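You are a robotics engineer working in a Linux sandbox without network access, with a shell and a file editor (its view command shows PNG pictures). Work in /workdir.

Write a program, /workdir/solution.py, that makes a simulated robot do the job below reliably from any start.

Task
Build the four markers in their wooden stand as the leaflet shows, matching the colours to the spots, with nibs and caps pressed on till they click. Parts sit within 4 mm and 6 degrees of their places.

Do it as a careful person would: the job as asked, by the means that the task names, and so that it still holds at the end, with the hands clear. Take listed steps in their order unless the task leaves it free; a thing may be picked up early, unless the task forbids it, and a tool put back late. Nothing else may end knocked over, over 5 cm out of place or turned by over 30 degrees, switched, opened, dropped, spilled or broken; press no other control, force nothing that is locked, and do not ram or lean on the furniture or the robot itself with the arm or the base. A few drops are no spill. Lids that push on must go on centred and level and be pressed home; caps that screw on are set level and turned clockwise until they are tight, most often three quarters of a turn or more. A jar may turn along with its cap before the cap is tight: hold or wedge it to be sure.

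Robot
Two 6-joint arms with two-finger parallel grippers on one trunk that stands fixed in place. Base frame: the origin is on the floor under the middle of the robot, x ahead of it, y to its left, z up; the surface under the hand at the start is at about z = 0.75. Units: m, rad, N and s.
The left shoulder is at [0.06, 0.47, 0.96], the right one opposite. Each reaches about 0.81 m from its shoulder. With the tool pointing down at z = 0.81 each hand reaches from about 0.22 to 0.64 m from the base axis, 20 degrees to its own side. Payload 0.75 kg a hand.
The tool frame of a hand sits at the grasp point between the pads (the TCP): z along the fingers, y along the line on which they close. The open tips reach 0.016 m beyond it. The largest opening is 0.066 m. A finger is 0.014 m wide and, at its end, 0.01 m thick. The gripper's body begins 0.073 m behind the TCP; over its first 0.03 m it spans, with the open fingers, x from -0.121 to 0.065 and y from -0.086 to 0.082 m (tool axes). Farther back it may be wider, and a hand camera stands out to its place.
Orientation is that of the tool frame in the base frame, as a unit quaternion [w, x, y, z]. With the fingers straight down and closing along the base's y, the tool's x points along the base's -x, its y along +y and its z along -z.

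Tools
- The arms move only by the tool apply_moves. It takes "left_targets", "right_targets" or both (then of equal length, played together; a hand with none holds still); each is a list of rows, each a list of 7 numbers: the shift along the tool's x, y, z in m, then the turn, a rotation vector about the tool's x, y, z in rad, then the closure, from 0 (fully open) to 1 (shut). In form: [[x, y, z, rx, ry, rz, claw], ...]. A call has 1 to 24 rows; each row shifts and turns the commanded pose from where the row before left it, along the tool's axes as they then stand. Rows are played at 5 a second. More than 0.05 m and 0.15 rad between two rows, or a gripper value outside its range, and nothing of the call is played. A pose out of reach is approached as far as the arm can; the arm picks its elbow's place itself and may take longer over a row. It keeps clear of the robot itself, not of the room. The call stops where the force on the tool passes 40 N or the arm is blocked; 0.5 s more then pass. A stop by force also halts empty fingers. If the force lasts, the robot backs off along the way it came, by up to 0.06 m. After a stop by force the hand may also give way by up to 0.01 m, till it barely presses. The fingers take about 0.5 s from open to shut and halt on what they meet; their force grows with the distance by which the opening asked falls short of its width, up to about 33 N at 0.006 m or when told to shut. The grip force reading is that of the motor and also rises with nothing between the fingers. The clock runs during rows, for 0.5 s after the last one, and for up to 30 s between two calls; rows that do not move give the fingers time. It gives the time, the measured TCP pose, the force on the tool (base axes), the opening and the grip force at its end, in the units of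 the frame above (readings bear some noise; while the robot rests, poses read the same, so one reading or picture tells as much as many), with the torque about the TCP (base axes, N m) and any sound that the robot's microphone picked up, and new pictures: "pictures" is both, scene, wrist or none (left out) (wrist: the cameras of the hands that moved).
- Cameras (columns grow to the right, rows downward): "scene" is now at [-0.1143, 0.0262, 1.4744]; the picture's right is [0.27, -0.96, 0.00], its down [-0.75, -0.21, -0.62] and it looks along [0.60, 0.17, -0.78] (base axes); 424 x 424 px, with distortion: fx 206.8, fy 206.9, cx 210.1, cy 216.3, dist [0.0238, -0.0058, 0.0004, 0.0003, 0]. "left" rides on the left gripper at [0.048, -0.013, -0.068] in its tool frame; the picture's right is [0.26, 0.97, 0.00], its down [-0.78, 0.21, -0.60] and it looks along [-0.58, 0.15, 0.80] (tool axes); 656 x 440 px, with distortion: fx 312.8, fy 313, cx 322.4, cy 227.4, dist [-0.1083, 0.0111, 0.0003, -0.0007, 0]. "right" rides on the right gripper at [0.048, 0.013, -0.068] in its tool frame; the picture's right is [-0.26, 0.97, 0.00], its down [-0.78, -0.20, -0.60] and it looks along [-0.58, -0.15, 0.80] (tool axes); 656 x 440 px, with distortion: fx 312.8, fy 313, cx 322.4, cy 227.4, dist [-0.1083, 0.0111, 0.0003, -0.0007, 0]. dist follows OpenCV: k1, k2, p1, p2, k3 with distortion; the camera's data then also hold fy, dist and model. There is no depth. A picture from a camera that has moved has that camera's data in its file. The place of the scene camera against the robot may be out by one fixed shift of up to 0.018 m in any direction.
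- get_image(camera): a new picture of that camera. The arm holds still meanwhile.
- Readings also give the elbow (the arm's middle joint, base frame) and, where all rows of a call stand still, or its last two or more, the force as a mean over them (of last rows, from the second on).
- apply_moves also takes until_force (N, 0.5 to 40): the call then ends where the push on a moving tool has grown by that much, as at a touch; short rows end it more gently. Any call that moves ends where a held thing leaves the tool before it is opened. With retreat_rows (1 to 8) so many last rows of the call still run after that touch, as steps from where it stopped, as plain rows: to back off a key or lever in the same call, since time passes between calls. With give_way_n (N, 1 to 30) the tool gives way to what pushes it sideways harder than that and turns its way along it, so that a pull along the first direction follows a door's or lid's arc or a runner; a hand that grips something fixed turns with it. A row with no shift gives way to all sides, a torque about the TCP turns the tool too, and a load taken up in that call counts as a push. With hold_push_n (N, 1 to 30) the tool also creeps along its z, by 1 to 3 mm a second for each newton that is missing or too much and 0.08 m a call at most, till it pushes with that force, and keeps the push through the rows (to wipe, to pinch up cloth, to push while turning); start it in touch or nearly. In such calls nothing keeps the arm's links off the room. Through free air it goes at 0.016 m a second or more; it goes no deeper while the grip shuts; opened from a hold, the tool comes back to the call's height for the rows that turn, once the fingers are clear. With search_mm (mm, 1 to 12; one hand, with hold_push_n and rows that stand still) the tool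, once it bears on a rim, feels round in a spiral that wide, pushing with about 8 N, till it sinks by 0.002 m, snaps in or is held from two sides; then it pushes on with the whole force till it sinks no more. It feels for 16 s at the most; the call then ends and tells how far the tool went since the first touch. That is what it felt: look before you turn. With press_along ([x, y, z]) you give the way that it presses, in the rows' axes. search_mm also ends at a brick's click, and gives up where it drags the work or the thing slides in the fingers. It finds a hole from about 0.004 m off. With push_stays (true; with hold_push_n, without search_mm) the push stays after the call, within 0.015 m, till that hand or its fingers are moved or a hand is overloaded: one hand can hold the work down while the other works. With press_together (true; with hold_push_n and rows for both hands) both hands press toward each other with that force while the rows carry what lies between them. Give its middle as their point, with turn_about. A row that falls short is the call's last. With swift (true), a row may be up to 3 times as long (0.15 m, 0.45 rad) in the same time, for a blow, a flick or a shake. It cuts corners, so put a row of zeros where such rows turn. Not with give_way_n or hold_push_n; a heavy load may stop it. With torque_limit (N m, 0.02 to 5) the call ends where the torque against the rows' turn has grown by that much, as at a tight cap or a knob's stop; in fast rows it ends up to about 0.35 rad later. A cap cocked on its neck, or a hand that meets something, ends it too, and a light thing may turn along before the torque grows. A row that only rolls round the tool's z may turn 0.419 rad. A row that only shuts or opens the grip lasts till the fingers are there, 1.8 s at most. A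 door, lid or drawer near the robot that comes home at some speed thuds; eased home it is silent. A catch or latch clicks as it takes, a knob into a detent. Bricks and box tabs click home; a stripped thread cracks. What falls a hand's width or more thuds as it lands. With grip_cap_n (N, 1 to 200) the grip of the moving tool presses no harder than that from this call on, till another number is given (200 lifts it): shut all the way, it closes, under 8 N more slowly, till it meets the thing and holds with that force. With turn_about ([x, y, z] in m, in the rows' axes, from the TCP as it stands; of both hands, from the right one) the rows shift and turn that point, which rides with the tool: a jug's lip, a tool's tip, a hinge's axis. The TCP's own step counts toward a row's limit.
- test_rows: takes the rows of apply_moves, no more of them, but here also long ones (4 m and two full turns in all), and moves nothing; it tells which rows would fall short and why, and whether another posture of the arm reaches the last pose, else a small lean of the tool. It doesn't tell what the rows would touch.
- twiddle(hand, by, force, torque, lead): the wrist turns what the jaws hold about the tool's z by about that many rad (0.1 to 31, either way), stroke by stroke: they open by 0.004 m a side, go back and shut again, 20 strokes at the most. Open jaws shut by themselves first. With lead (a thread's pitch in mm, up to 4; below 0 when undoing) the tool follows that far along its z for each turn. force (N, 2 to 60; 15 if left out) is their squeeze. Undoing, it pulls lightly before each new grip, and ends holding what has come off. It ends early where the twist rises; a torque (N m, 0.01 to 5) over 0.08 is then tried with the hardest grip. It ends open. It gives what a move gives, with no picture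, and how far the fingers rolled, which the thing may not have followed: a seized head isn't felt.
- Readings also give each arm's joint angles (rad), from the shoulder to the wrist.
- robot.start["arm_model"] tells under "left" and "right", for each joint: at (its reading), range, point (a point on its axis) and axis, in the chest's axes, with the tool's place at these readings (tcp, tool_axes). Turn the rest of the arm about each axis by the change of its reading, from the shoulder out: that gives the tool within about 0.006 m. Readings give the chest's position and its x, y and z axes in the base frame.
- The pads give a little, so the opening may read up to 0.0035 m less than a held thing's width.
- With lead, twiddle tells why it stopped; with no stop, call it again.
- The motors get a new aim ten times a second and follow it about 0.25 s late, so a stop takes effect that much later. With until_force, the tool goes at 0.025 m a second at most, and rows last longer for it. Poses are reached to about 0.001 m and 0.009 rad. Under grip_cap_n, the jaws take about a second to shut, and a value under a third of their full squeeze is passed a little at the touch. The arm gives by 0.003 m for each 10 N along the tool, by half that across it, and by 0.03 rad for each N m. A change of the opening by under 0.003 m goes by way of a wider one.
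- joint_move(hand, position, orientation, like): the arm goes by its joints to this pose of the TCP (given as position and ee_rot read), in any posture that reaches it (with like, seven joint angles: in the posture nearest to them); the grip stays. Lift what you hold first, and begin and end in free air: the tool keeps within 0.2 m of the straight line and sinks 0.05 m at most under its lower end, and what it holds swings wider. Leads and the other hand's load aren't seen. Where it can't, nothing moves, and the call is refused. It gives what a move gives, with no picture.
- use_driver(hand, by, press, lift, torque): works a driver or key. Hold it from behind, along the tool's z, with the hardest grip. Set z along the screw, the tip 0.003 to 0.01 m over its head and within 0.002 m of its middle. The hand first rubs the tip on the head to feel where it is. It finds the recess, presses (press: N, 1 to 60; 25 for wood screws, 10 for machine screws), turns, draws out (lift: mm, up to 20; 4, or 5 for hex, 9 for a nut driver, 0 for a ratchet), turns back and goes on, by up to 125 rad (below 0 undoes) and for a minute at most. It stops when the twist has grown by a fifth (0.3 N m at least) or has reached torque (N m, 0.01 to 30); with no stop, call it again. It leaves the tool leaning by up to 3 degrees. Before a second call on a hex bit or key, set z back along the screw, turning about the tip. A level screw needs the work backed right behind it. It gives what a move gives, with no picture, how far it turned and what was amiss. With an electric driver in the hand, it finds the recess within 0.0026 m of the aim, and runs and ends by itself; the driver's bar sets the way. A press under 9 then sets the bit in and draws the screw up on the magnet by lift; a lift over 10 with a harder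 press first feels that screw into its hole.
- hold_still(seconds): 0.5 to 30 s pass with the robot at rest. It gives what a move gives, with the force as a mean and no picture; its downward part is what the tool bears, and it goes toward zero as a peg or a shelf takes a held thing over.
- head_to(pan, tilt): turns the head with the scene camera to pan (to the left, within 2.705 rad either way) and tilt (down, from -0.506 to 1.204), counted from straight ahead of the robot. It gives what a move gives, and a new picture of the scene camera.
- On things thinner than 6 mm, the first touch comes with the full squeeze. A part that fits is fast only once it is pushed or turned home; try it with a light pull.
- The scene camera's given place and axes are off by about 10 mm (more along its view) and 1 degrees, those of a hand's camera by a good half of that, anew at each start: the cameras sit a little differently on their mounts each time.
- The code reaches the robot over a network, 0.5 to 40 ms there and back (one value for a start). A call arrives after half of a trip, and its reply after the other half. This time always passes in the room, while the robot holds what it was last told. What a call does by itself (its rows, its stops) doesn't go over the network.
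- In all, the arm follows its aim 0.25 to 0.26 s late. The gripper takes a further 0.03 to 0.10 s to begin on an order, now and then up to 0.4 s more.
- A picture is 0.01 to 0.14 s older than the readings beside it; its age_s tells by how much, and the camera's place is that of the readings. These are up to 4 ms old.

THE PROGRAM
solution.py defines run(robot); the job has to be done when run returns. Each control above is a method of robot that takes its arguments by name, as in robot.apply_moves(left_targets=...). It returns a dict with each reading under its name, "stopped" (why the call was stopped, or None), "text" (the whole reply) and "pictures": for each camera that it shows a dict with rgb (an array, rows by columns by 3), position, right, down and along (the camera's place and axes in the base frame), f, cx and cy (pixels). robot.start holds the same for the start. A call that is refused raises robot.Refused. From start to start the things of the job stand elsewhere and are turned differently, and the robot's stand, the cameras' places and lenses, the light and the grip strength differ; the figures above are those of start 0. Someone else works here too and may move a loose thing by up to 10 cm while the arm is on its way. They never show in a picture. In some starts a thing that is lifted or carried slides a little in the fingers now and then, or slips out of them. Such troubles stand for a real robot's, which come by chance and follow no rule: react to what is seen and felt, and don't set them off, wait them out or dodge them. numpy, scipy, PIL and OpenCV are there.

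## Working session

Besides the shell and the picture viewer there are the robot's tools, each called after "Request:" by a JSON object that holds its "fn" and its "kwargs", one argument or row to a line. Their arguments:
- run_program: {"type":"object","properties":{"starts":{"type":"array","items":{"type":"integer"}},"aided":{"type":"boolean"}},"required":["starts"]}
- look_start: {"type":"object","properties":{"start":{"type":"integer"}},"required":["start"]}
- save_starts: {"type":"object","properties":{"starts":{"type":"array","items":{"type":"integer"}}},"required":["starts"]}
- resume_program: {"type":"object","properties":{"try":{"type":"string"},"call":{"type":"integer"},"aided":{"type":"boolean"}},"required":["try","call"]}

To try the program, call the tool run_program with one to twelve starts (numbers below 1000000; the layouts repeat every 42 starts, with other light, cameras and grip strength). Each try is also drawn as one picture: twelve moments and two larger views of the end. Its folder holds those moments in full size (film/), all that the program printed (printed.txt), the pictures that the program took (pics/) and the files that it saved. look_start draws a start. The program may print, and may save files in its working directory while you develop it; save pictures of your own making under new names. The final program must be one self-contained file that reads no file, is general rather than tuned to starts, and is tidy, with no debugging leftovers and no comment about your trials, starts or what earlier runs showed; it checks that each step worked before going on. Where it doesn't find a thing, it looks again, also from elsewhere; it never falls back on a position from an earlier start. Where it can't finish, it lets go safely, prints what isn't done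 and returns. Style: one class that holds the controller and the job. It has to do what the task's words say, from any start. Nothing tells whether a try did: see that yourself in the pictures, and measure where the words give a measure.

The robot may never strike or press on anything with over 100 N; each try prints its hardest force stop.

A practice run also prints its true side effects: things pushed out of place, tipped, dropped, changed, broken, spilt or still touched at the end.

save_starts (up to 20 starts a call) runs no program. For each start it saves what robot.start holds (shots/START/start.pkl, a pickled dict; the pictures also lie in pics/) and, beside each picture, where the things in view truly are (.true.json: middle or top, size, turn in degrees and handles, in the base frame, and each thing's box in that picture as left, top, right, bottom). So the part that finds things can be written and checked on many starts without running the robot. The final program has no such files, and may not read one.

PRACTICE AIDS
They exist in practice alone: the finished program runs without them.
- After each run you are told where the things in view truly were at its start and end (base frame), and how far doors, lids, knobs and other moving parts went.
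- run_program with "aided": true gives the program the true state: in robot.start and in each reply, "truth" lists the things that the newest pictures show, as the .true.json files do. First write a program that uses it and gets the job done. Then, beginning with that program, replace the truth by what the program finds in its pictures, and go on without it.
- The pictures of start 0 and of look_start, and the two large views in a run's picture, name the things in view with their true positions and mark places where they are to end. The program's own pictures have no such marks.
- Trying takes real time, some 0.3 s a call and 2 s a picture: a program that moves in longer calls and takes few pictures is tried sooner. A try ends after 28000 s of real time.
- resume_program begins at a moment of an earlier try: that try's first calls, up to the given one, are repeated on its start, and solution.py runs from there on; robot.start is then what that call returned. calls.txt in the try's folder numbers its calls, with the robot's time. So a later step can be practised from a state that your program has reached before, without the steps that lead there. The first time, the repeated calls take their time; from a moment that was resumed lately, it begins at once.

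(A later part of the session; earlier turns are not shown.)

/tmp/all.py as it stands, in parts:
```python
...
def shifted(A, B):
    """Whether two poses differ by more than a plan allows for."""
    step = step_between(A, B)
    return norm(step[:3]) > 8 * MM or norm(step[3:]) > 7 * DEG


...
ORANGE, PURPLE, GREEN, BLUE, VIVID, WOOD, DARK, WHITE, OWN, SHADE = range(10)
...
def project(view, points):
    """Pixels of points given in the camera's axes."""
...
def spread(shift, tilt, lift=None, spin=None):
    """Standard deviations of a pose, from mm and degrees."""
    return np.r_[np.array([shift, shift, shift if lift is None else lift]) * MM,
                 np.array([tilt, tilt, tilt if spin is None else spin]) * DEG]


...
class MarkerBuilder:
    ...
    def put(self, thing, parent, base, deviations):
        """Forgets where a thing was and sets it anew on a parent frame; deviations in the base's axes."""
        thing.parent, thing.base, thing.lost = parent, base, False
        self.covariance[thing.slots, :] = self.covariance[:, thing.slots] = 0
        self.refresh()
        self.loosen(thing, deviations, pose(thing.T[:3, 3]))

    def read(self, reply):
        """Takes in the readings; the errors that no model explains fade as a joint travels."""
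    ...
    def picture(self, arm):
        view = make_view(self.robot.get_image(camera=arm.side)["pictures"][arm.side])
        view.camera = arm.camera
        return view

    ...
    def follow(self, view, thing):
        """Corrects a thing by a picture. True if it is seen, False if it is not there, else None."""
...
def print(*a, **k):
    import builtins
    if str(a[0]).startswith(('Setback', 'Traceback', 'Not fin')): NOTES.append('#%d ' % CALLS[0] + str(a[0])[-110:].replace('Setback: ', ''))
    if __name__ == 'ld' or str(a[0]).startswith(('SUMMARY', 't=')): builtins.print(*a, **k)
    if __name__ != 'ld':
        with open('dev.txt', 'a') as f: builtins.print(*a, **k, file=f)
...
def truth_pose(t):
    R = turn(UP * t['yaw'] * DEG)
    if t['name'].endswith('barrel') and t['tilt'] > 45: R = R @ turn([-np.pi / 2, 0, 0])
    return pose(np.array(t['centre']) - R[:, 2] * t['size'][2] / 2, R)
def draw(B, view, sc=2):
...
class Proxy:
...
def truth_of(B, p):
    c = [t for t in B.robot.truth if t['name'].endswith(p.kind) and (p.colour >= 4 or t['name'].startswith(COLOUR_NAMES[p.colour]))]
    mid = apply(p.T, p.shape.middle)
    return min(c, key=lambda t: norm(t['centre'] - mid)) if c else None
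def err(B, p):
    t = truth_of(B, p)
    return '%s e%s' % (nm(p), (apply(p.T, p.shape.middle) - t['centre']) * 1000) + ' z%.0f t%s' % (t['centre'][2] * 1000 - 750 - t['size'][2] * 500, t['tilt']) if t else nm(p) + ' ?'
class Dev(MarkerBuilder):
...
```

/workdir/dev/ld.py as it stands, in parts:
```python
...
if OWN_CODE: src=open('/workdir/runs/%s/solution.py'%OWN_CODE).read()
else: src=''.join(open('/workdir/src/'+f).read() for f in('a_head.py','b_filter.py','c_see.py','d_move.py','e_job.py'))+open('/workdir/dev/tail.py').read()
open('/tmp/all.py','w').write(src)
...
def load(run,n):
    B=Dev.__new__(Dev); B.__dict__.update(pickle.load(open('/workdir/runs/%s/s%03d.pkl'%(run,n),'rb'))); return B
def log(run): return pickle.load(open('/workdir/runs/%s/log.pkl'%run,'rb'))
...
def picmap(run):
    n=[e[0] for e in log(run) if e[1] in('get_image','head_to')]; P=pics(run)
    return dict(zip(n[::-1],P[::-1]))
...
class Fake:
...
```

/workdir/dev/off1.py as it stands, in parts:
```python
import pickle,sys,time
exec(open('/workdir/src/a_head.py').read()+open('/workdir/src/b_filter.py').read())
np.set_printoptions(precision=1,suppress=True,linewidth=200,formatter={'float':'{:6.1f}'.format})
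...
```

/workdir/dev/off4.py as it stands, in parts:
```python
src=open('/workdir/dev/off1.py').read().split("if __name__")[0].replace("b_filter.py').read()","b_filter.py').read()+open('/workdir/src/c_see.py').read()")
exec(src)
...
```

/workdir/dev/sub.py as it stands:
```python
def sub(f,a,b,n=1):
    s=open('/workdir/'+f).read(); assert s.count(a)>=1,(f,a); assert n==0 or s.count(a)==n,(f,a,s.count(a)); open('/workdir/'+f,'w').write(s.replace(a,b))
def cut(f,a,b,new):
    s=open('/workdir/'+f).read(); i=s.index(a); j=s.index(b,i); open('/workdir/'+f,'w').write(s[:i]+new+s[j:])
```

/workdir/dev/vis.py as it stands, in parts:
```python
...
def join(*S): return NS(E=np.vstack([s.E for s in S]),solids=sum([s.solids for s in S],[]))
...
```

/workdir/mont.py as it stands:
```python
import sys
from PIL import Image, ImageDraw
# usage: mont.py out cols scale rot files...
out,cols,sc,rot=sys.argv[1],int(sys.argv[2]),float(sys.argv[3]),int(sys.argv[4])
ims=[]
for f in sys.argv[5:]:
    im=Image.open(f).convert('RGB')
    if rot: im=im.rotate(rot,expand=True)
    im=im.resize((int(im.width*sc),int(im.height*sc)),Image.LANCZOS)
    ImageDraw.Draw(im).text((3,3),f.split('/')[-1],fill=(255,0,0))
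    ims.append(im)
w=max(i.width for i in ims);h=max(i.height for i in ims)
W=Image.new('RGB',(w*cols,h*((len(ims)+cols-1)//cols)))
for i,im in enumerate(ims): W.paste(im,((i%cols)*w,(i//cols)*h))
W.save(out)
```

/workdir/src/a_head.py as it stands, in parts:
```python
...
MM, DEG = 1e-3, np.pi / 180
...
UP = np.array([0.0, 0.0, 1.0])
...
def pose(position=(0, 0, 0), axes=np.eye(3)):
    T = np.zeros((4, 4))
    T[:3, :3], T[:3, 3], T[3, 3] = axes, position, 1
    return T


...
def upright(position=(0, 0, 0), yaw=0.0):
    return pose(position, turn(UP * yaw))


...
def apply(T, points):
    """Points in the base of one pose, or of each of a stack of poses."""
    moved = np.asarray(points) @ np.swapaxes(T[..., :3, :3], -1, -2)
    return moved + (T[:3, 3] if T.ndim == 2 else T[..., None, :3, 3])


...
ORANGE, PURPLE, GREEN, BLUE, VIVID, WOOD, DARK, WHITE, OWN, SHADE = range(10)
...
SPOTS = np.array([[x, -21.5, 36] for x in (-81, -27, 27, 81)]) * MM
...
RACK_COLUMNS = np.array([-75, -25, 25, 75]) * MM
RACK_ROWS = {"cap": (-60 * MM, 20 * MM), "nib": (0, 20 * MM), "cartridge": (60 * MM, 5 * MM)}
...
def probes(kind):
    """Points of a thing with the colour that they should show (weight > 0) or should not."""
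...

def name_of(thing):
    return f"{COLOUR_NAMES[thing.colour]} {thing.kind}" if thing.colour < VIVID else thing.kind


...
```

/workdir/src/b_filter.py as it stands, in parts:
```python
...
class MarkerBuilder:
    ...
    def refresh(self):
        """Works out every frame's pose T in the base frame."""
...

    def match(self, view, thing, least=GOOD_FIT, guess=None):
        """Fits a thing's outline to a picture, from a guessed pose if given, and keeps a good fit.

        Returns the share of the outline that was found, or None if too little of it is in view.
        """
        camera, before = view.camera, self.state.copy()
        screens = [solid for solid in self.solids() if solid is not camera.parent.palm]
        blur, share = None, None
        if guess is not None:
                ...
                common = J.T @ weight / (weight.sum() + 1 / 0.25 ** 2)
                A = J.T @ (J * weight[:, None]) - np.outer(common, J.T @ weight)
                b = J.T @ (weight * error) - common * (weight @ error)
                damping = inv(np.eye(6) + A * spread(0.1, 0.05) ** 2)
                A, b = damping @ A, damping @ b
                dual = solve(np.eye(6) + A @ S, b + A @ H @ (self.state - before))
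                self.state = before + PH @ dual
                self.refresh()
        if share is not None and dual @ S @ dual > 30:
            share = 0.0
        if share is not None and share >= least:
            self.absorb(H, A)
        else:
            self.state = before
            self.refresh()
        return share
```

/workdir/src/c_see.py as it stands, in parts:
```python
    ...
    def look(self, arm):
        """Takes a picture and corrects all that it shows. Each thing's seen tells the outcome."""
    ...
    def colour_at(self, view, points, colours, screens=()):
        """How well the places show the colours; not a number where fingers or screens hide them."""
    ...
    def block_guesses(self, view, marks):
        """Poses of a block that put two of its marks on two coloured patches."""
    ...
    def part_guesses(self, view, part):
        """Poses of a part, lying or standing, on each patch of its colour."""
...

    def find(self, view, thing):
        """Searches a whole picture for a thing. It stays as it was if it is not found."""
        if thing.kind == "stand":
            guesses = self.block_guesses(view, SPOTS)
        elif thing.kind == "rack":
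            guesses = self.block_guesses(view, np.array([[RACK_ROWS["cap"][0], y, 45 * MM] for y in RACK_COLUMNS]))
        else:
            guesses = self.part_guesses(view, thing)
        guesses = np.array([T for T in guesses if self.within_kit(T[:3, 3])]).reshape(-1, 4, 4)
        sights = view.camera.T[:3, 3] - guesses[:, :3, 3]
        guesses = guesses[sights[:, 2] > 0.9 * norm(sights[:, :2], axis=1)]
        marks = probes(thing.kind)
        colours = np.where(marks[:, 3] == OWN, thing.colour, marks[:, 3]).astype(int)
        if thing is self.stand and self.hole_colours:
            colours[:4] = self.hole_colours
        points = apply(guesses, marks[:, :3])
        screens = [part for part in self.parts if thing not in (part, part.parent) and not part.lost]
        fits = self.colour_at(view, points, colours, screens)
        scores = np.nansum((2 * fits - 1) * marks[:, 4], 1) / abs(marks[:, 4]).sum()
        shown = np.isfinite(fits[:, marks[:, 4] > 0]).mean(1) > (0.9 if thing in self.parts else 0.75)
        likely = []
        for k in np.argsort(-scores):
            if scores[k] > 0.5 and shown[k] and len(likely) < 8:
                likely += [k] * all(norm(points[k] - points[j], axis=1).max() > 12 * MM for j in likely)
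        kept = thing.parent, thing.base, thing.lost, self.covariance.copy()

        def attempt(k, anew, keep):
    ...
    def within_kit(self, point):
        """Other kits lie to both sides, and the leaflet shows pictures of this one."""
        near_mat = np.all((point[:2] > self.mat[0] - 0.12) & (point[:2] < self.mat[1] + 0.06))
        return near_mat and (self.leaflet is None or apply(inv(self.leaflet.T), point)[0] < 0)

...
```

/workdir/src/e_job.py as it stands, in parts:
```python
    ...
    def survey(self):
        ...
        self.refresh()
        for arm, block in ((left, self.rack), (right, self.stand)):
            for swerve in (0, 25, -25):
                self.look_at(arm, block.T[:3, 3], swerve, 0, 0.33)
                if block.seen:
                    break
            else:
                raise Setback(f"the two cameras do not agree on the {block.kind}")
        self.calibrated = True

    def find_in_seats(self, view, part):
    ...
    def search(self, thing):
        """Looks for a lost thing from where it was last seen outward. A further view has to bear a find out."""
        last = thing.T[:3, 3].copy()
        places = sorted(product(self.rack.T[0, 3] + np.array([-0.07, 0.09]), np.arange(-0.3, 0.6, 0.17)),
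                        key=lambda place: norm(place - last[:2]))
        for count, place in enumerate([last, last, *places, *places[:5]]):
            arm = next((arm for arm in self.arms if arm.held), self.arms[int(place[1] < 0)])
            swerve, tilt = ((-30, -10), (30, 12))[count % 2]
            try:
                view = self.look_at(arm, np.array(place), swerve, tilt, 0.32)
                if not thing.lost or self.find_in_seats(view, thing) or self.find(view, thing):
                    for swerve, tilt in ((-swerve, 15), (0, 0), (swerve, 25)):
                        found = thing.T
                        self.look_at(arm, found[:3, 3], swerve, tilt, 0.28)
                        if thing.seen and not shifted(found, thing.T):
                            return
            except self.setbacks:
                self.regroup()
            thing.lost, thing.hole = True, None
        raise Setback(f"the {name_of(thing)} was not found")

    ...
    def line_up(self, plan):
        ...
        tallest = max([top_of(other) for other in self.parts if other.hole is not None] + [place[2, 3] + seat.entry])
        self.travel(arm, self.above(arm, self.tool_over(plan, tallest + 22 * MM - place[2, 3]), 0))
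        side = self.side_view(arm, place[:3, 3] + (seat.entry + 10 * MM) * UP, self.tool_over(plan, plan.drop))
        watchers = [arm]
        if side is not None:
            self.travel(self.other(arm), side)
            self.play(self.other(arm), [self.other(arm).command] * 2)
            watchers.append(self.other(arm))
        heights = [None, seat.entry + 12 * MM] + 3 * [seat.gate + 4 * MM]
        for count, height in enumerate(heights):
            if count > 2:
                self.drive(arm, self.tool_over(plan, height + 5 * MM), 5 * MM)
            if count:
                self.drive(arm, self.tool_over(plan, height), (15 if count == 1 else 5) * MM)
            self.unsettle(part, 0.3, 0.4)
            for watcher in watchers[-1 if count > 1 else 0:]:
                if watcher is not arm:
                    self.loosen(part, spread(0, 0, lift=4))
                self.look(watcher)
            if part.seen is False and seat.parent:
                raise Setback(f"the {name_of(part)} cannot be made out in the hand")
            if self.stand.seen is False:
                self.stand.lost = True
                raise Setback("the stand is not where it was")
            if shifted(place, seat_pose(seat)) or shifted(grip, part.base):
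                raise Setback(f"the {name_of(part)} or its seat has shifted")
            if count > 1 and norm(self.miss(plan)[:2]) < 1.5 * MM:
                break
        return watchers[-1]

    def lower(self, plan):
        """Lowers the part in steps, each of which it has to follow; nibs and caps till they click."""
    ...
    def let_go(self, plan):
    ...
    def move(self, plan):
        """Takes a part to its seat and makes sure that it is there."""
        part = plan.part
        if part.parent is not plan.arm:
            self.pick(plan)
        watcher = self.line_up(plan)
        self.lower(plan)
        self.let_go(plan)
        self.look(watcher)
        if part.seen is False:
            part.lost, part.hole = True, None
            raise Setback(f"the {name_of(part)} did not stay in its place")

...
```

Request:
{"fn": "run_program", "kwargs": {
  "starts": [480,481,482],
  "aided": true
}}

```text
start 480: the program ran to its end; ended at 1425 s after 1017 calls; force stops 0; side effects: none; picture: runs/038_start480/film.png
truly, at the start (base frame, m): marker stand middle [0.36, 0.164, 0.768], turned -74.0 degrees; orange marker barrel middle [0.358, 0.374, 0.775], turned -94.0 degrees; orange ink cartridge middle [0.42, -0.055, 0.802], turned -90.0 degrees; purple marker barrel middle [0.362, 0.472, 0.775], turned -99.0 degrees; purple ink cartridge middle [0.42, -0.155, 0.802], turned -90.0 degrees; green marker barrel middle [0.364, 0.324, 0.775], turned -84.0 degrees; green ink cartridge middle [0.42, -0.005, 0.802], turned -90.0 degrees; blue marker barrel middle [0.362, 0.425, 0.775], turned -90.0 degrees; blue ink cartridge middle [0.42, -0.105, 0.802], turned -90.0 degrees; marker nib middle [0.36, -0.005, 0.797],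 turned -90.0 degrees; orange round cap middle [0.3, -0.155, 0.789], turned -90.0 degrees; marker nib middle [0.36, -0.055, 0.797], turned -90.0 degrees; purple round cap middle [0.3, -0.105, 0.789], turned -90.0 degrees; marker nib middle [0.36, -0.105, 0.797], turned -90.0 degrees; green round cap middle [0.3, -0.055, 0.789], turned -90.0 degrees; marker nib middle [0.36, -0.155, 0.797], turned -90.0 degrees
truly, at the end (base frame, m): marker stand middle [0.367, 0.16, 0.768], turned -73.0 degrees; orange marker barrel middle [0.35, 0.24, 0.802], turned -163.0 degrees; purple marker barrel middle [0.367, 0.188, 0.802], turned -163.0 degrees; green marker barrel middle [0.383, 0.137, 0.802], turned -162.0 degrees; blue marker barrel middle [0.399, 0.085, 0.802], turned -73.0 degrees; marker nib middle [0.399, 0.085, 0.865], turned -89.0 degrees; orange round cap middle [0.3, -0.155, 0.789], turned -90.0 degrees; marker nib middle [0.35, 0.24, 0.865], turned 92.0 degrees; purple round cap middle [0.459, 0.371, 0.769], turned 177.0 degrees; marker nib middle [0.367, 0.188, 0.865], turned 151.0 degrees; green round cap middle [0.383, 0.137, 0.883], turned -73.0 degrees; marker nib middle [0.383, 0.137, 0.865], turned 138.0 degrees; blue round cap middle [0.399, 0.085, 0.883], turned -73.0 degrees; wooden pumpkin middle [0.31, 0.63, 0.775], turned -90.0 degrees; plywood bat middle [0.358, 0.622, 0.772], turned -90.0 degrees; plywood ghost middle [0.4, 0.62, 0.788], turned -90.0 degrees
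SUMMARY ['#41 SHOVE stan 83', '#65 the stand is not where it was', '#116 SHOVE orbarr 91', '#126 the orange barrel is not where it was', '#177 SHOVE stan 49', '#203 the stand is not where it was', '#336 SHOVE stan 50', '#356 the stand is not where it was', '#549 SHOVE stan 96', '#572 the stand is not where it was', '#733 SHOVE stan 41', '#756 the stand is not where it was', '#837 the stand was not found', '#917 the stand was not found', '#998 the stand was not found', '#998 Not finished, as there were too many setbacks. Not in place: orange cap, purple cap.']
t=1425 calls=1017 cpu=303

start 481: the program ran to its end; ended at 2018 s after 1259 calls; force stops 0; side effects: none; picture: runs/038_start481/film.png
truly, at the start (base frame, m): marker stand middle [0.351, 0.083, 0.768], turned -168.0 degrees; orange marker barrel middle [0.355, 0.325, 0.775], turned -90.0 degrees; orange ink cartridge middle [0.42, -0.105, 0.802], turned -90.0 degrees; purple marker barrel middle [0.359, 0.434, 0.775], turned -88.0 degrees; purple ink cartridge middle [0.42, -0.205, 0.802], turned -90.0 degrees; green marker barrel middle [0.365, 0.278, 0.775], turned -86.0 degrees; green ink cartridge middle [0.42, -0.055, 0.802], turned -90.0 degrees; blue marker barrel middle [0.361, 0.392, 0.775], turned -88.0 degrees; blue ink cartridge middle [0.42, -0.155, 0.802], turned -90.0 degrees; marker nib middle [0.36, -0.055, 0.797], turned -90.0 degrees; orange round cap middle [0.3, -0.205, 0.789], turned -90.0 degrees; marker nib middle [0.36, -0.105, 0.797], turned -90.0 degrees; purple round cap middle [0.3, -0.155, 0.789], turned -90.0 degrees; marker nib middle [0.36, -0.155, 0.797], turned -90.0 degrees; green round cap middle [0.3, -0.105, 0.789], turned -90.0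 degrees; marker nib middle [0.36, -0.205, 0.797], turned -90.0 degrees
truly, at the end (base frame, m): marker stand middle [0.352, 0.084, 0.768], turned -167.0 degrees; orange marker barrel middle [0.433, 0.094, 0.802], turned -168.0 degrees; purple marker barrel middle [0.38, 0.082, 0.802], turned -167.0 degrees; green marker barrel middle [0.327, 0.071, 0.802], turned -168.0 degrees; blue marker barrel middle [0.274, 0.059, 0.802], turned -168.0 degrees; marker nib middle [0.433, 0.094, 0.865], turned -63.0 degrees; orange round cap middle [0.3, -0.205, 0.789], turned -90.0 degrees; marker nib middle [0.327, 0.071, 0.865], turned -31.0 degrees; purple round cap middle [0.3, -0.155, 0.789], turned -90.0 degrees; marker nib middle [0.38, 0.082, 0.865], turned 162.0 degrees; green round cap middle [0.3, -0.105, 0.789], turned -90.0 degrees; marker nib middle [0.46, 0.019, 0.777], turned -23.0 degrees; blue round cap middle [0.3, -0.055, 0.789], turned -90.0 degrees; wooden pumpkin middle [0.31, 0.58, 0.775], turned -90.0 degrees; plywood bat middle [0.358, 0.572, 0.772], turned -90.0 degrees; plywood ghost middle [0.4, 0.57, 0.788], turned -90.0 degrees
SUMMARY ['#42 SHOVE stan 58', '#67 the stand is not where it was', '#103 SHOVE orbarr 42', '#144 SHOVE stan 29', '#172 the blue barrel or its seat has shifted', '#279 SHOVE stan 89', '#299 the stand is not where it was', '#404 the orange cartridge did not go in', '#502 SHOVE stan 53', '#525 the nib or its seat has shifted', '#553 the nib did not go in', '#563 the nib or its seat has shifted', '#631 the nib did not go in', '#641 the nib or its seat has shifted', '#669 the nib did not go in', '#697 the nib did not go in', '#713 the nib or its seat has shifted', '#794 the nib did not go in', '#823 the nib did not go in',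 '#833 the nib or its seat has shifted', '#904 the nib did not go in', '#914 the nib or its seat has shifted', '#943 the nib did not go in', '#966 the nib or its seat has shifted', '#1030 the nib did not go in', '#1058 the nib did not go in', '#1086 the nib did not go in', '#1114 the nib did not go in', '#1177 the nib did not go in', '#1205 the nib did not go in', '#1233 the nib did not go in', '#1233 Not finished, as there were too many setbacks. Not in place: orange cap, purple cap, green cap, blue cap, nib.']
t=2018 calls=1259 cpu=425

start 482: the program ran to its end; ended at 1184 s after 809 calls; force stops 0; side effects: none; picture: runs/038_start482/film.png
truly, at the start (base frame, m): marker stand middle [0.496, 0.017, 0.768], turned -63.0 degrees; orange marker barrel middle [0.412, 0.229, 0.775], turned -90.0 degrees; orange ink cartridge middle [0.47, -0.205, 0.802], turned -90.0 degrees; purple marker barrel middle [0.409, 0.323, 0.775], turned -76.0 degrees; purple ink cartridge middle [0.47, -0.305, 0.802], turned -90.0 degrees; green marker barrel middle [0.404, 0.175, 0.775], turned -94.0 degrees; green ink cartridge middle [0.47, -0.155, 0.802], turned -90.0 degrees; blue marker barrel middle [0.406, 0.273, 0.775], turned -94.0 degrees; blue ink cartridge middle [0.47, -0.255, 0.802], turned -90.0 degrees; marker nib middle [0.41, -0.155, 0.797], turned -90.0 degrees; orange round cap middle [0.35, -0.305, 0.789], turned -90.0 degrees; marker nib middle [0.41, -0.205, 0.797], turned -90.0 degrees; purple round cap middle [0.35, -0.255, 0.789], turned -90.0 degrees; marker nib middle [0.41, -0.255, 0.797], turned -90.0 degrees; green round cap middle [0.35, -0.205, 0.789], turned -90.0 degrees; marker nib middle [0.41, -0.305, 0.797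], turned -90.0 degrees
truly, at the end (base frame, m): marker stand middle [0.497, 0.015, 0.768], turned -62.0 degrees; orange marker barrel middle [0.516, -0.005, 0.802], turned -152.0 degrees; orange ink cartridge middle [0.47, -0.205, 0.802], turned -90.0 degrees; purple marker barrel middle [0.491, 0.042, 0.802], turned -152.0 degrees; purple ink cartridge middle [0.47, -0.305, 0.802], turned -90.0 degrees; green marker barrel middle [0.566, -0.101, 0.794], turned -153.0 degrees; green ink cartridge middle [0.47, -0.254, 0.802], turned -105.0 degrees; blue marker barrel middle [0.541, -0.054, 0.802], turned -152.0 degrees; blue ink cartridge middle [0.542, -0.054, 0.813], turned -78.0 degrees; marker nib middle [0.41, -0.155, 0.797], turned -90.0 degrees; orange round cap middle [0.35, -0.305, 0.789], turned -90.0 degrees; marker nib middle [0.41, -0.205, 0.797], turned -90.0 degrees; purple round cap middle [0.35, -0.255, 0.789], turned -90.0 degrees; marker nib middle [0.41, -0.255, 0.797], turned -90.0 degrees; green round cap middle [0.35, -0.205, 0.789], turned -90.0 degrees; marker nib middle [0.41, -0.305, 0.797], turned -90.0 degrees
SUMMARY ['#41 SHOVE stan 89', '#102 the green barrel or its seat has shifted', '#129 the green barrel did not stay in its place', '#145 SHOVE orbarr 45', '#221 the blue barrel did not stay in its place', '#303 the blue barrel did not stay in its place', '#388 the blue barrel did not stay in its place', '#410 things have shifted around the orange barrel', '#450 SHOVE stan 71', '#477 the purple barrel or its seat has shifted', '#503 no way to bring a barrel to its place', '#596 SHOVE stan 50', '#613 the stand is not where it was', '#698 the stand was not found', '#783 the stand was not found', '#783 cap, purple cap, green cap,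 blue cap, nib, nib, nib, nib, purple cartridge, orange cartridge, green cartridge.']
t=1184 calls=809 cpu=299
```

```bash
cd /workdir/dev; cat > /tmp/e.py <<'E'
import sys; sys.path.insert(0,'/workdir/dev')
from sub import *
J='src/e_job.py'; C='src/c_see.py'; F='src/b_filter.py'
sub(F,'''        if share is not None and dual @ S @ dual > 30:
            share = 0.0
''','''        if share is not None and (dual @ S @ dual > 30 or thing is self.stand and self.out_of_step(view, screens)):
            share = 0.0
''')
sub(F,'''    def match(self, view''','''    def out_of_step(self, view, screens):
        """Whether the stand's spots and barrels show wrong colours, as when it is fitted a hole off."""
        if self.hole_colours is None:
            return False
        points, colours = list(apply(self.stand.T, SPOTS + MM * UP)), list(self.hole_colours)
        for barrel in self.parts[:4]:
            if barrel.parent is self.stand:
                toward = (view.camera.T[:3, 3] - barrel.T[:3, 3]) * [1, 1, 0]
                points.append(apply(barrel.T, 46 * MM * UP) + 13 * MM * toward / norm(toward))
                colours.append(barrel.colour)
        fits = self.colour_at(view, np.array(points), colours, screens)
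        return np.isfinite(fits).sum() > 1 and np.nanmean(fits) < 0.35

    def match(self, view''')
cut(C,'''    def find(self, view, thing):''','''        points = apply(guesses, marks[:, :3])''','''    def marks_of(self, thing):
        """The probes of a thing in its own colours; for the stand also those of what it bears."""
        marks = probes(thing.kind)
        marks[marks[:, 3] == OWN, 3] = thing.colour
        if thing is self.stand and self.hole_colours:
            marks[:4, 3] = self.hole_colours
            for part in self.parts:
                if part.hole is not None and part.kind in ("barrel", "cap"):
                    point = apply(inv(thing.T) @ part.T, (36 if part.kind == "barrel" else 25) * MM * UP)
                    marks = np.vstack([marks, [*point, part.colour, 4]])
        return marks

    def stand_guesses(self, view):
        """Poses from pairs of spots, and those around the last pose at which the colours show best."""
        yield from self.block_guesses(view, SPOTS)
        if self.hole_colours:
            marks = self.marks_of(self.stand)
            marks = marks[marks[:, 3] < VIVID]
            shifts = np.array([pose([x, y, 0]) for x, y in product(np.arange(-120, 121, 6) * MM, repeat=2)])
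            poses = np.vstack([shifts @ self.stand.T @ upright(yaw=yaw * DEG) for yaw in range(-44, 45, 4)])
            fits = self.colour_at(view, apply(poses, marks[:, :3]), marks[:, 3].astype(int))
            yield from poses[np.argsort(-np.nansum(fits, 1))[:200]]

    def find(self, view, thing):
        """Searches a whole picture for a thing. It stays as it was if it is not found."""
        if thing.kind == "stand":
            guesses = self.stand_guesses(view)
        elif thing.kind == "rack":
            guesses = self.block_guesses(view, np.array([[RACK_ROWS["cap"][0], y, 45 * MM] for y in RACK_COLUMNS]))
        else:
            guesses = self.part_guesses(view, thing)
        guesses = np.array([T for T in guesses if self.within_kit(T[:3, 3])]).reshape(-1, 4, 4)
        sights = view.camera.T[:3, 3] - guesses[:, :3, 3]
        guesses = guesses[sights[:, 2] > 0.9 * norm(sights[:, :2], axis=1)]
        marks = self.marks_of(thing)
''')
sub(C,'''        screens = [part for part in self.parts if thing not in (part, part.parent) and not part.lost]
        fits = self.colour_at(view, points, colours, screens)
''','''        screens = [part for part in self.parts if not (part.lost or rides_on(part, thing))]
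        fits = self.colour_at(view, points, marks[:, 3].astype(int), screens)
''')
sub('src/a_head.py','''def name_of(thing):''','''def rides_on(frame, other):
    return frame is other or frame is not None and rides_on(frame.parent, other)


def name_of(thing):''')
sub(J,'''        heights = [None, seat.entry + 12 * MM] + 3 * [seat.gate + 4 * MM]
''','''        heights = [None, seat.entry + 12 * MM] + 3 * [seat.gate + 4 * MM]
        stand_seen = seat.hole is None
''')
sub(J,'''                self.look(watcher)
            if part.seen is False and seat.parent:''','''                self.look(watcher)
                stand_seen = stand_seen or self.stand.seen
            if part.seen is False and seat.parent:''')
sub(J,'''            if self.stand.seen is False:
                self.stand.lost = True''','''            if self.stand.seen is False or not stand_seen:
                self.stand.lost = True''')
E
python /tmp/e.py; cat > st.py <<'E'
# st.py run...: for every picture, with the state of the last saved move, shove the stand and look
from ld import *
import re
def states(run): return sorted(int(os.path.basename(f)[1:-4]) for f in glob.glob('/workdir/runs/%s/s*.pkl'%run))
def tests(run,every):
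    L={e[0]:e for e in log(run) if e[1]!='refused'}; P=picmap(run); S=states(run); rng=np.random.default_rng(1)
    for n in S[::every]:
        if n not in P: continue
        for trial in range(2):
            B=load(run,n); B.robot=Proxy(Fake(run,n-1),n-1); B.verbose=0; B.saving=False
            arm=B.arms[L[n][2]['camera']=='right']; T0=B.stand.T.copy()
            if not B.stand.seen: break
            if trial: M=pose(T0[:3,0]*.054*rng.choice([-1,1]))
            else:
                a=rng.uniform(0,6.3); M=pose(T0[:3,3]+rng.uniform(.02,.1)*np.array([np.cos(a),np.sin(a),0]))@upright(yaw=rng.uniform(-.4,.4))@pose(-T0[:3,3])
            B.stand.base=M@B.stand.base; B.refresh(); t0=time.process_time()
            B.look(arm); d=norm(B.stand.T[:3,3]-T0[:3,3])*1000
            yield n,'%s%s'%('?YN'[(B.stand.seen is not None)+(B.stand.seen is False)],'' if (d<3)==bool(B.stand.seen) else '!%.0f'%d),time.process_time()-t0
if __name__=='__main__':
  for run in sys.argv[2:]:
    R=list(tests(run,int(sys.argv[1]))); print(run,' '.join('%s%s'%('' if i%2 else ' %d:'%n,r) for i,(n,r,t) in enumerate(R)),'cpu max %.1f'%max(t for *_,t in R),flush=True)
E
export OMP_NUM_THREADS=1; (python st.py 1 037_start470 037_start472 037_start473 > /tmp/s1 2>&1 & python st.py 1 037_start474 037_start478 037_start479 > /tmp/s2 2>&1; wait); tail -n 5 /tmp/s1 /tmp/s2
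```

```text
==> /tmp/s1 <==
037_start470  41:Y Y  79:N N  127:N N  172:N Y  214:N N  254:N N  294:N N  332:Y Y  369:N N  410:? ?  443:Y N  484:N N  525:Y Y  564:? N  600:N N  637:N N cpu max 5.9
037_start472  44:Y Y  82:N N  124:N N  165:Y Y  209:N N  252:Y Y  297:Y Y  335:Y Y  377:Y Y  416:Y Y  454:Y Y  493:Y Y  526:N N  561:? N  599:Y N  639:Y Y cpu max 7.5
037_start473  40:Y Y  78:N N  119:N N  162:N N  206:N N  251:N N  288:Y Y  330:N N  369:N Y!54  404:? Y!54  441:Y N  475:N N  512:N N  551:? N  586:N N  625:N N cpu max 4.1

==> /tmp/s2 <==
037_start474  41:Y Y  79:N N  122:N Y!54  161:N N  207:N N  253:N N  298:N N  334:N N  374:N N  412:N N  445:Y Y  482:Y N  527:N N  566:? ?  602:? N  645:N N cpu max 2.9
037_start478  43:Y Y  81:Y Y  122:N N  163:N N  205:N N  248:Y Y  285:N N  325:Y Y  363:N ?  404:Y Y  438:Y N  476:Y Y  513:Y Y  547:? N  587:N N  628:Y Y cpu max 5.1
037_start479  41:Y Y  82:N N  123:N N  164:N N  204:Y Y  243:N N  284:N N  327:N N  367:N N  412:N N  451:Y N  486:N Y!36  522:N N  561:N N  603:N N  643:N Y!54  680:N ? cpu max 3.9
```

```bash
cd /workdir/dev; cat > /tmp/c.py <<'E'
import sys; sys.path.insert(0,'/workdir/dev')
from st import *
for run,n in (('037_start473',369),('037_start473',404),('037_start474',122),('037_start479',486),('037_start479',643)):
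    L={e[0]:e for e in log(run) if e[1]!='refused'}
    for sg in(-1,1):
        B=load(run,n); B.robot=Proxy(Fake(run,n-1),n-1); B.verbose=0; B.saving=False
        arm=B.arms[L[n][2]['camera']=='right']; T0=B.stand.T.copy()
        B.stand.base=pose(T0[:3,0]*.054*sg)@B.stand.base; B.refresh()
        v=B.picture(arm); ca=B.colour_at; F=[]
        def c2(*a): r=ca(*a); F.append(r); return r
        B.colour_at=c2; r=B.follow(v,B.stand)
        if r: print(run,n,sg,B.hole_colours,np.round(F[-1],1).tolist(),B.shares[id(B.stand)]); cv2.imwrite('/tmp/f%d.jpg'%n,draw(B,v,1)[...,::-1])
E
python /tmp/c.py; cd ..; python mont.py /tmp/m.jpg 2 0.9 0 /tmp/f369.jpg /tmp/f122.jpg /tmp/f486.jpg /tmp/f643.jpg
```

```text
037_start473 369 -1 (0, 1, 2, 3) [nan, nan, nan, 0.0, nan, nan, nan, nan] 0.58
037_start473 404 -1 (0, 1, 2, 3) [nan, nan, nan, nan, nan, nan, nan, 0.0] 0.56
037_start474 122 1 (0, 1, 2, 3) [0.0, 1.0, 0.0, nan, 1.0, 1.0] 0.61
037_start479 486 -1 (0, 1, 2, 3) [nan, nan, nan, nan, nan, nan, nan, nan] 0.56
037_start479 643 -1 (0, 1, 2, 3) [nan, nan, nan, 0.0, nan, nan, nan, nan] 0.65
```

View /tmp/m.jpg

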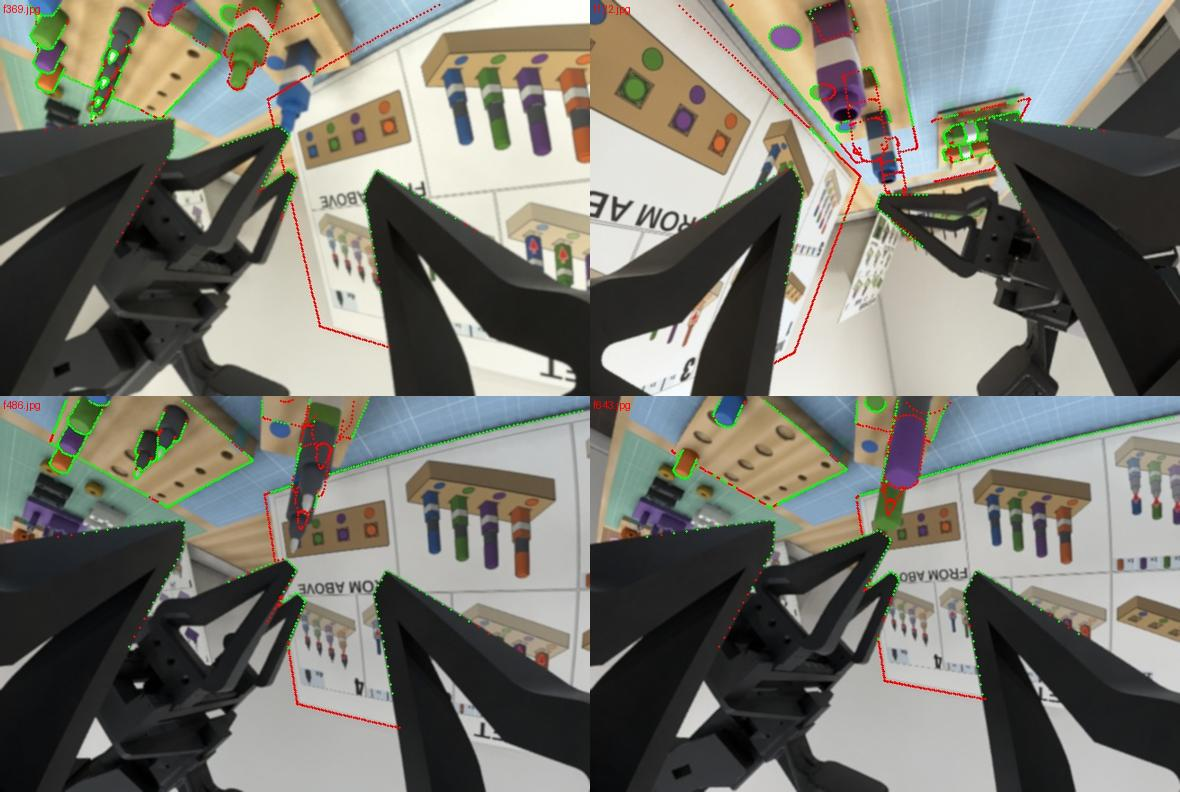

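```bash
cd /workdir/dev; cat > /tmp/c.py <<'E'
import sys; sys.path.insert(0,'/workdir/dev')
from st import *
out=[]
for run in sys.argv[1:]:
    LL=[e for e in log(run) if e[1]!='refused']; L={e[0]:e for e in LL}; P=picmap(run); S=states(run)
    for n in S:
        B=load(run,n); B.verbose=0; B.saving=False; B.robot=Proxy(Fake(run,n),n)
        for m in range(n+1,min([s for s in S if s>n]+[n+45])):
            if m not in L: break
            if L[m][1]!='get_image':
                B.robot.r.L.pop(0) ; B.read(L[m][3]); continue
            while B.robot.r.L[0][0]<m or B.robot.r.L[0][1]=='refused': B.robot.r.L.pop(0)
            arm=B.arms[L[m][2]['camera']=='right']; v=B.picture(arm)
            ca=Dev.colour_at; F=[]
            def c2(*a): r=ca(B,*a); F.append(r); return r
            B.colour_at=c2; B.out_of_step=lambda *a:Dev.out_of_step(B,*a) and False
            B.match(v,B.rack); r=B.match(v,B.stand)
            if r and r>.5 and np.isfinite(F[-1]).any(): out.append((np.isfinite(F[-1]).sum(),round(float(np.nanmean(F[-1])),2),run[-3:],m))
    
print(len(out),'one mark',sorted(o[1] for o in out if o[0]==1)[:14],'of',sum(o[0]==1 for o in out)); print(sorted((o[1],int(o[0]),o[2],o[3]) for o in out if o[0]>1)[:12])
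E
export OMP_NUM_THREADS=1; (python /tmp/c.py 037_start470 037_start472 037_start473 036_start427 > /tmp/s1 2>&1 & python /tmp/c.py 037_start474 037_start478 037_start479 036_start423 > /tmp/s2 2>&1; wait); tail -n 3 /tmp/s1 /tmp/s2 | cut -c1-400
cat > jump.py <<'E'
from ld import *
for run in sys.argv[1:]:
    try: LL=log(run)
    except Exception: continue
    last={}; out=[]
    for n,name,k,m in LL:
        if name=='refused' or n>45: continue
        for t in m.get('truth') or []:
            if 'nib' in t['name']: continue
            c=np.array(t['centre']); key=t['name']
            if key.endswith(('barrel','stand','cap','cartridge')) and key in last and norm(c-last[key])>.01: out.append((n,key))
            last[key]=c
    if out: print(run,out[:3])
E
python jump.py $(cd ../runs; ls -d 02[2-9]* 03[0-7]*)
```

```text
==> /tmp/s1 <==
326 one mark [0.0, 0.4, 0.4, 0.4, 0.4, 0.4, 0.4, 0.4, 0.4, 0.4, 0.84, 0.91, 0.92, 0.95] of 46
[(0.0, 2, '470', 237), (0.0, 2, '473', 271), (0.0, 2, '473', 274), (0.0, 2, '473', 571), (0.2, 2, '470', 240), (0.3, 2, '470', 550), (0.33, 3, '470', 353), (0.35, 3, '470', 356), (0.4, 4, '473', 651), (0.41, 5, '473', 316), (0.41, 6, '470', 274), (0.5, 2, '427', 151)]

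==> /tmp/s2 <==
323 one mark [0.0, 0.0, 0.4, 0.4, 0.4, 0.4, 0.4, 0.4, 0.4, 1.0, 1.0, 1.0, 1.0, 1.0] of 42
[(0.0, 3, '479', 382), (0.33, 3, '423', 191), (0.33, 3, '423', 629), (0.47, 3, '474', 625), (0.47, 5, '423', 110), (0.48, 5, '423', 112), (0.5, 2, '474', 517), (0.5, 2, '478', 503), (0.5, 4, '423', 297), (0.55, 3, '423', 623), (0.56, 3, '474', 628), (0.58, 2, '479', 158)]
```

```bash
cd /workdir/dev; cat > /tmp/c.py <<'E'
import sys; sys.path.insert(0,'/workdir/dev')
from st import *
for run,m in (('037_start470',237),('037_start473',271),('037_start473',571),('037_start479',382),('037_start470',353),('037_start473',316)):
    L={e[0]:e for e in log(run) if e[1]!='refused'}; n=max(s for s in states(run) if s<m)
    B=load(run,n); B.verbose=0; B.robot=Proxy(Fake(run,m-1),m-1); B.robot.r.L=[e for e in B.robot.r.L if e[1]!='refused']
    B.read(L[m-1][3] if L[m-1][1]!='get_image' else L[m-2][3]); arm=B.arms[L[m][2]['camera']=='right']; v=B.picture(arm)
    F=[]
    def c2(*a): r=Dev.colour_at(B,*a); F.append((r,a[1])); return r
    B.colour_at=c2; B.out_of_step=lambda *a:Dev.out_of_step(B,*a) and False
    B.match(v,B.rack); r=B.match(v,B.stand); im=draw(B,v,1)
    if F:
      for f,p in zip(*F[-1]):
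        if np.isfinite(f): cv2.circle(im,tuple(int(x) for x in project(v,apply(inv(v.camera.T),p))),6,(255,255,0) if f>.5 else (255,0,255),2)
    cv2.imwrite('/tmp/f%d.jpg'%m,im[:300,:,::-1])
E
python /tmp/c.py; cd ..; python mont.py /tmp/m.jpg 2 0.9 0 /tmp/f{237,271,571,382,353,316}.jpg
```

```text
(no output)
```

View /tmp/m.jpg

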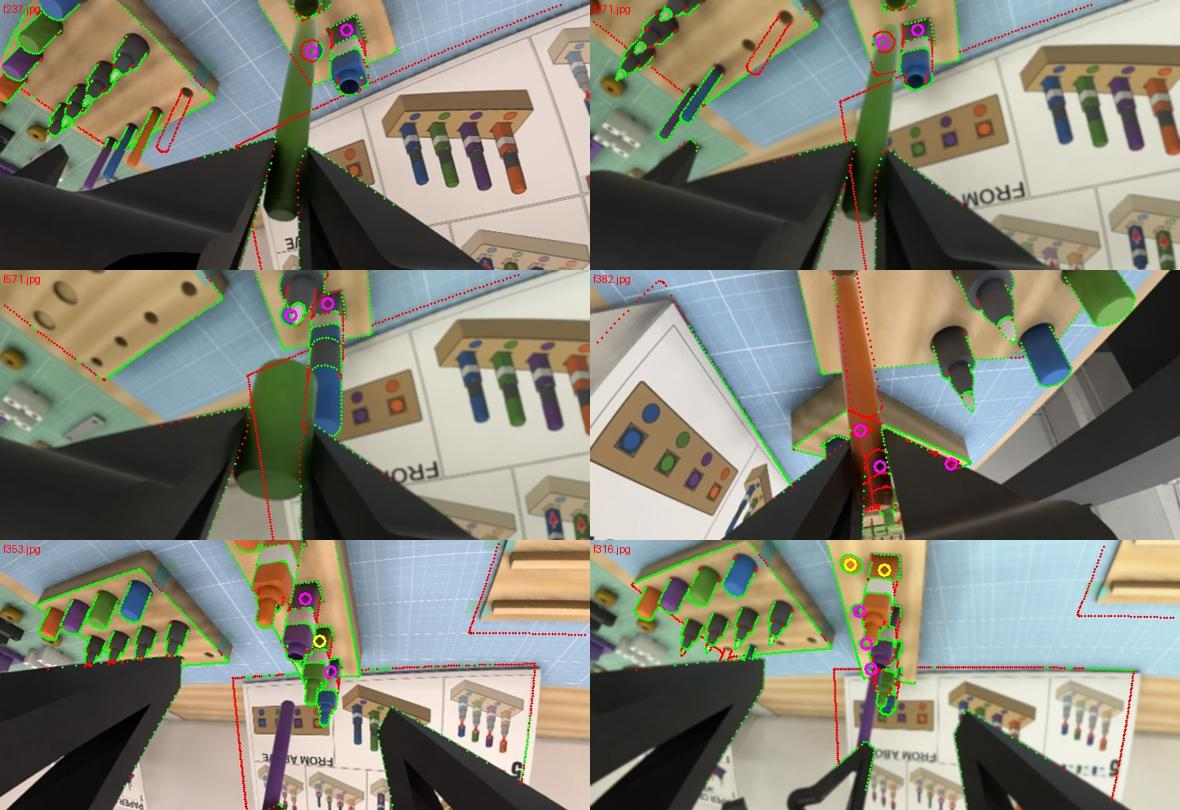

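```bash
cd /workdir/dev; cat > /tmp/e.py <<'E'
import sys; sys.path.insert(0,'/workdir/dev')
from sub import *
J='src/e_job.py'; C='src/c_see.py'; F='src/b_filter.py'
sub(F,'''        if share is not None and (dual @ S @ dual > 30 or thing is self.stand and self.out_of_step(view, screens)):
            share = 0.0
''','''        if share is not None and dual @ S @ dual > 30:
            share = 0.0
        if share and thing is self.stand and self.hole_colours:
            share /= 2 ** self.wrong_colours(view, screens)
''')
cut(F,'''    def out_of_step''','''        points, colours =''','''    def wrong_colours(self, view, screens):
        """How many more of the spots and barrels show a wrong colour than their own.

        The stand's outline alone also fits a hole off.
        """
''')
sub(F,'''        fits = self.colour_at(view, np.array(points), colours, screens)
        return np.isfinite(fits).sum() > 1 and np.nanmean(fits) < 0.35
''','''        own, vivid, wood = (self.colour_at(view, np.array(points), shown, screens) for shown in (colours, VIVID, WOOD))
        return max(np.sum((own < 0.3) & (np.maximum(vivid, wood) > 0.7)) - np.sum(own > 0.3), 0)
''')
sub(J,'''            if self.stand.seen is False or not stand_seen:
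''','''            if self.stand.seen is False or not stand_seen or shifted(self.stand.confirmed, self.stand.T):
''')
sub(J,'''        self.calibrated = True
''','''        self.calibrated, self.stand.confirmed = True, self.stand.T
''')
sub(J,'''                        if thing.seen and not shifted(found, thing.T):
''','''                        if thing.seen and not shifted(found, thing.T):
                            thing.confirmed = thing.T
''')
sub(J,'''        self.lower(plan)
        self.let_go(plan)
''','''        self.stand.confirmed = self.stand.T
        self.lower(plan)
        self.let_go(plan)
''')
E
python /tmp/e.py; export OMP_NUM_THREADS=1; (python st.py 1 037_start470 037_start473 > /tmp/s1 2>&1 & python st.py 1 037_start474 037_start479 > /tmp/s2 2>&1; wait); cat /tmp/s1 /tmp/s2 | cut -c1-250; cat > /tmp/c.py <<'E'
import sys; sys.path.insert(0,'/workdir/dev')
from st import *
run,n,a,b=sys.argv[1],*map(int,sys.argv[2:5])
L={e[0]:e for e in log(run) if e[1]!='refused'}; out=[]
for m in range(a,b):
    if L[m][1]!='get_image': continue
    B=load(run,n); B.verbose=0; B.robot=Proxy(Fake(run,m-1),m-1); B.robot.r.L=[e for e in B.robot.r.L if e[1]!='refused']
    B.read(L[m-1][3] if L[m-1][1]!='get_image' else L[m-2][3]); arm=B.arms[L[m][2]['camera']=='right']; B.stand.lost=True; t0=time.process_time(); B.look(arm)
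    out.append('%d:%s(%.0fs)'%(m,err(B,B.stand)[5:-6] if B.stand.seen else '-',time.process_time()-t0))
print(' '.join(out))
E
python /tmp/c.py 038_start480 756 757 838;  python /tmp/c.py 038_start482 613 614 698
```

```text
037_start470  41:Y Y  79:N N  127:N N  172:N Y  214:N N  254:N N  294:N N  332:Y Y  369:N N  410:? N  443:Y N  484:N N  525:Y Y  564:? N  600:N N  637:N N cpu max 6.1
037_start473  40:Y Y  78:N N  119:N N  162:N N  206:N N  251:N N  288:Y Y  330:N N  369:N N  404:? N  441:Y ?  475:N N  512:N N  551:? N  586:N N  625:N N cpu max 3.3
037_start474  41:Y Y  79:N N  122:N Y!54  161:N N  207:N N  253:N N  298:N N  334:N N  374:N N  412:N N  445:Y Y  482:Y N  527:N ?  566:? ?  602:? ?  645:N N cpu max 2.6
037_start479  41:Y Y  82:N N  123:N N  164:N N  204:Y Y  243:N N  284:N N  327:N N  367:N N  412:N N  451:Y N  486:N Y!36  522:N Y!54  561:N N  603:N N  643:N ?  680:N ? cpu max 3.4
763:-(1s) 767:-(1s) 771:-(1s) 775:-(1s) 779:-(1s) 783:e[2.6 0.4 0.3](2s) 787:-(1s) 791:-(1s) 795:-(1s) 799:-(1s) 803:-(0s) 807:-(1s) 811:-(0s) 816:-(1s) 821:-(2s) 825:e[2.4 1.1 0.2](2s) 829:-(1s) 833:e[2.6 0.5 0.3](2s) 837:-(1s)
619:-(1s) 623:-(1s) 627:e[6.7 -6.0 0.1](1s) 631:-(1s) 635:-(1s) 639:-(1s) 643:-(1s) 649:-(1s) 655:-(1s) 661:-(1s) 665:-(1s) 670:-(1s) 677:-(1s) 682:e[6.7 -6.0 0.2](1s) 686:-(1s) 690:-(1s) 694:-(1s)
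```

```bash
cd /workdir/dev; cat > /tmp/d.py <<'E'
import sys; sys.path.insert(0,'/workdir/dev')
from st import *
run,n=sys.argv[1],int(sys.argv[2])
L={e[0]:e for e in log(run) if e[1]!='refused'}
for m in map(int,sys.argv[3:]):
    B=load(run,n); B.verbose=0; B.robot=Proxy(Fake(run,m-1),m-1); B.robot.r.L=[e for e in B.robot.r.L if e[1]!='refused']
    B.read(L[m-1][3] if L[m-1][1]!='get_image' else L[m-2][3]); arm=B.arms[L[m][2]['camera']=='right']; B.stand.lost=True; v=B.picture(arm); B.follow(v,B.rack)
    t=truth_of(B,B.stand); T=truth_pose(t); T[:2,3]+=[.003,0]
    G=np.array(list(B.stand_guesses(v))); d=[norm(apply(g,SPOTS)-apply(T,SPOTS),axis=1).max() for g in G]; k=np.argmin(d)
    marks=B.marks_of(B.stand); fits=B.colour_at(v,apply(G,marks[:,:3]),marks[:,3].astype(int)); sc=np.nansum((2*fits-1)*marks[:,4],1)/abs(marks[:,4]).sum()
    s=v.camera.T[:3,3]-T[:3,3]
    print(m,'n',len(G),'best d %.0f'%(d[k]*1000),'score %.2f max %.2f'%(sc[k],sc.max()),'shown %.2f'%np.isfinite(fits[k,marks[:,4]>0]).mean(),'elev %.1f'%(s[2]/norm(s[:2])),'spots',fits[k,:4],'parts',fits[k,27:],'wood %.1f'%np.nanmean(fits[k,4:19]))
    B.put(B.stand,None,G[k],spread(80,.05,.2,20)); print('   share',B.match(v,B.stand,0,G[k])); cv2.imwrite('/tmp/f%d.jpg'%m,draw(B,v,1)[:,:,::-1])
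E
python /tmp/d.py 038_start480 756 763 767 771 775;  python /tmp/d.py 038_start482 613 619 623; cd ..; python mont.py /tmp/m.jpg 2 0.8 0 /tmp/f{763,767,619,623}.jpg
```

```text
763 n 320 best d 1 score 0.23 max 0.31 shown 0.76 elev 4.3 spots [1.0 1.0 0.0 0.0] parts [1.0 1.0 0.2 nan 1.0 nan] wood 0.5
   share 0.7241922684331412
767 n 230 best d 1 score 0.35 max 0.40 shown 0.84 elev 1.3 spots [1.0 1.0 0.0 nan] parts [1.0 1.0 0.0 0.4 1.0 1.0] wood 0.6
   share 0.8331661382531165
771 n 338 best d 5 score 0.35 max 0.35 shown 0.48 elev 2.0 spots [1.0 nan nan 1.0] parts [1.0 0.0 nan nan nan nan] wood 1.0
   share 0.8237099580990455
775 n 284 best d 2 score 0.63 max 0.63 shown 0.72 elev 1.1 spots [1.0 1.0 1.0 nan] parts [1.0 1.0 1.0 nan nan nan] wood 1.0
   share 0.8655634705496703
619 n 242 best d 4 score 0.24 max 0.38 shown 0.26 elev 1.6 spots [1.0 1.0 0.3 nan] parts [nan nan nan nan] wood 1.0
   share 0.8001992865232519
623 n 254 best d 4 score 0.36 max 0.38 shown 0.30 elev 1.2 spots [nan nan 1.0 1.0] parts [nan nan nan 1.0] wood 1.0
   share 0.842752638293182
```

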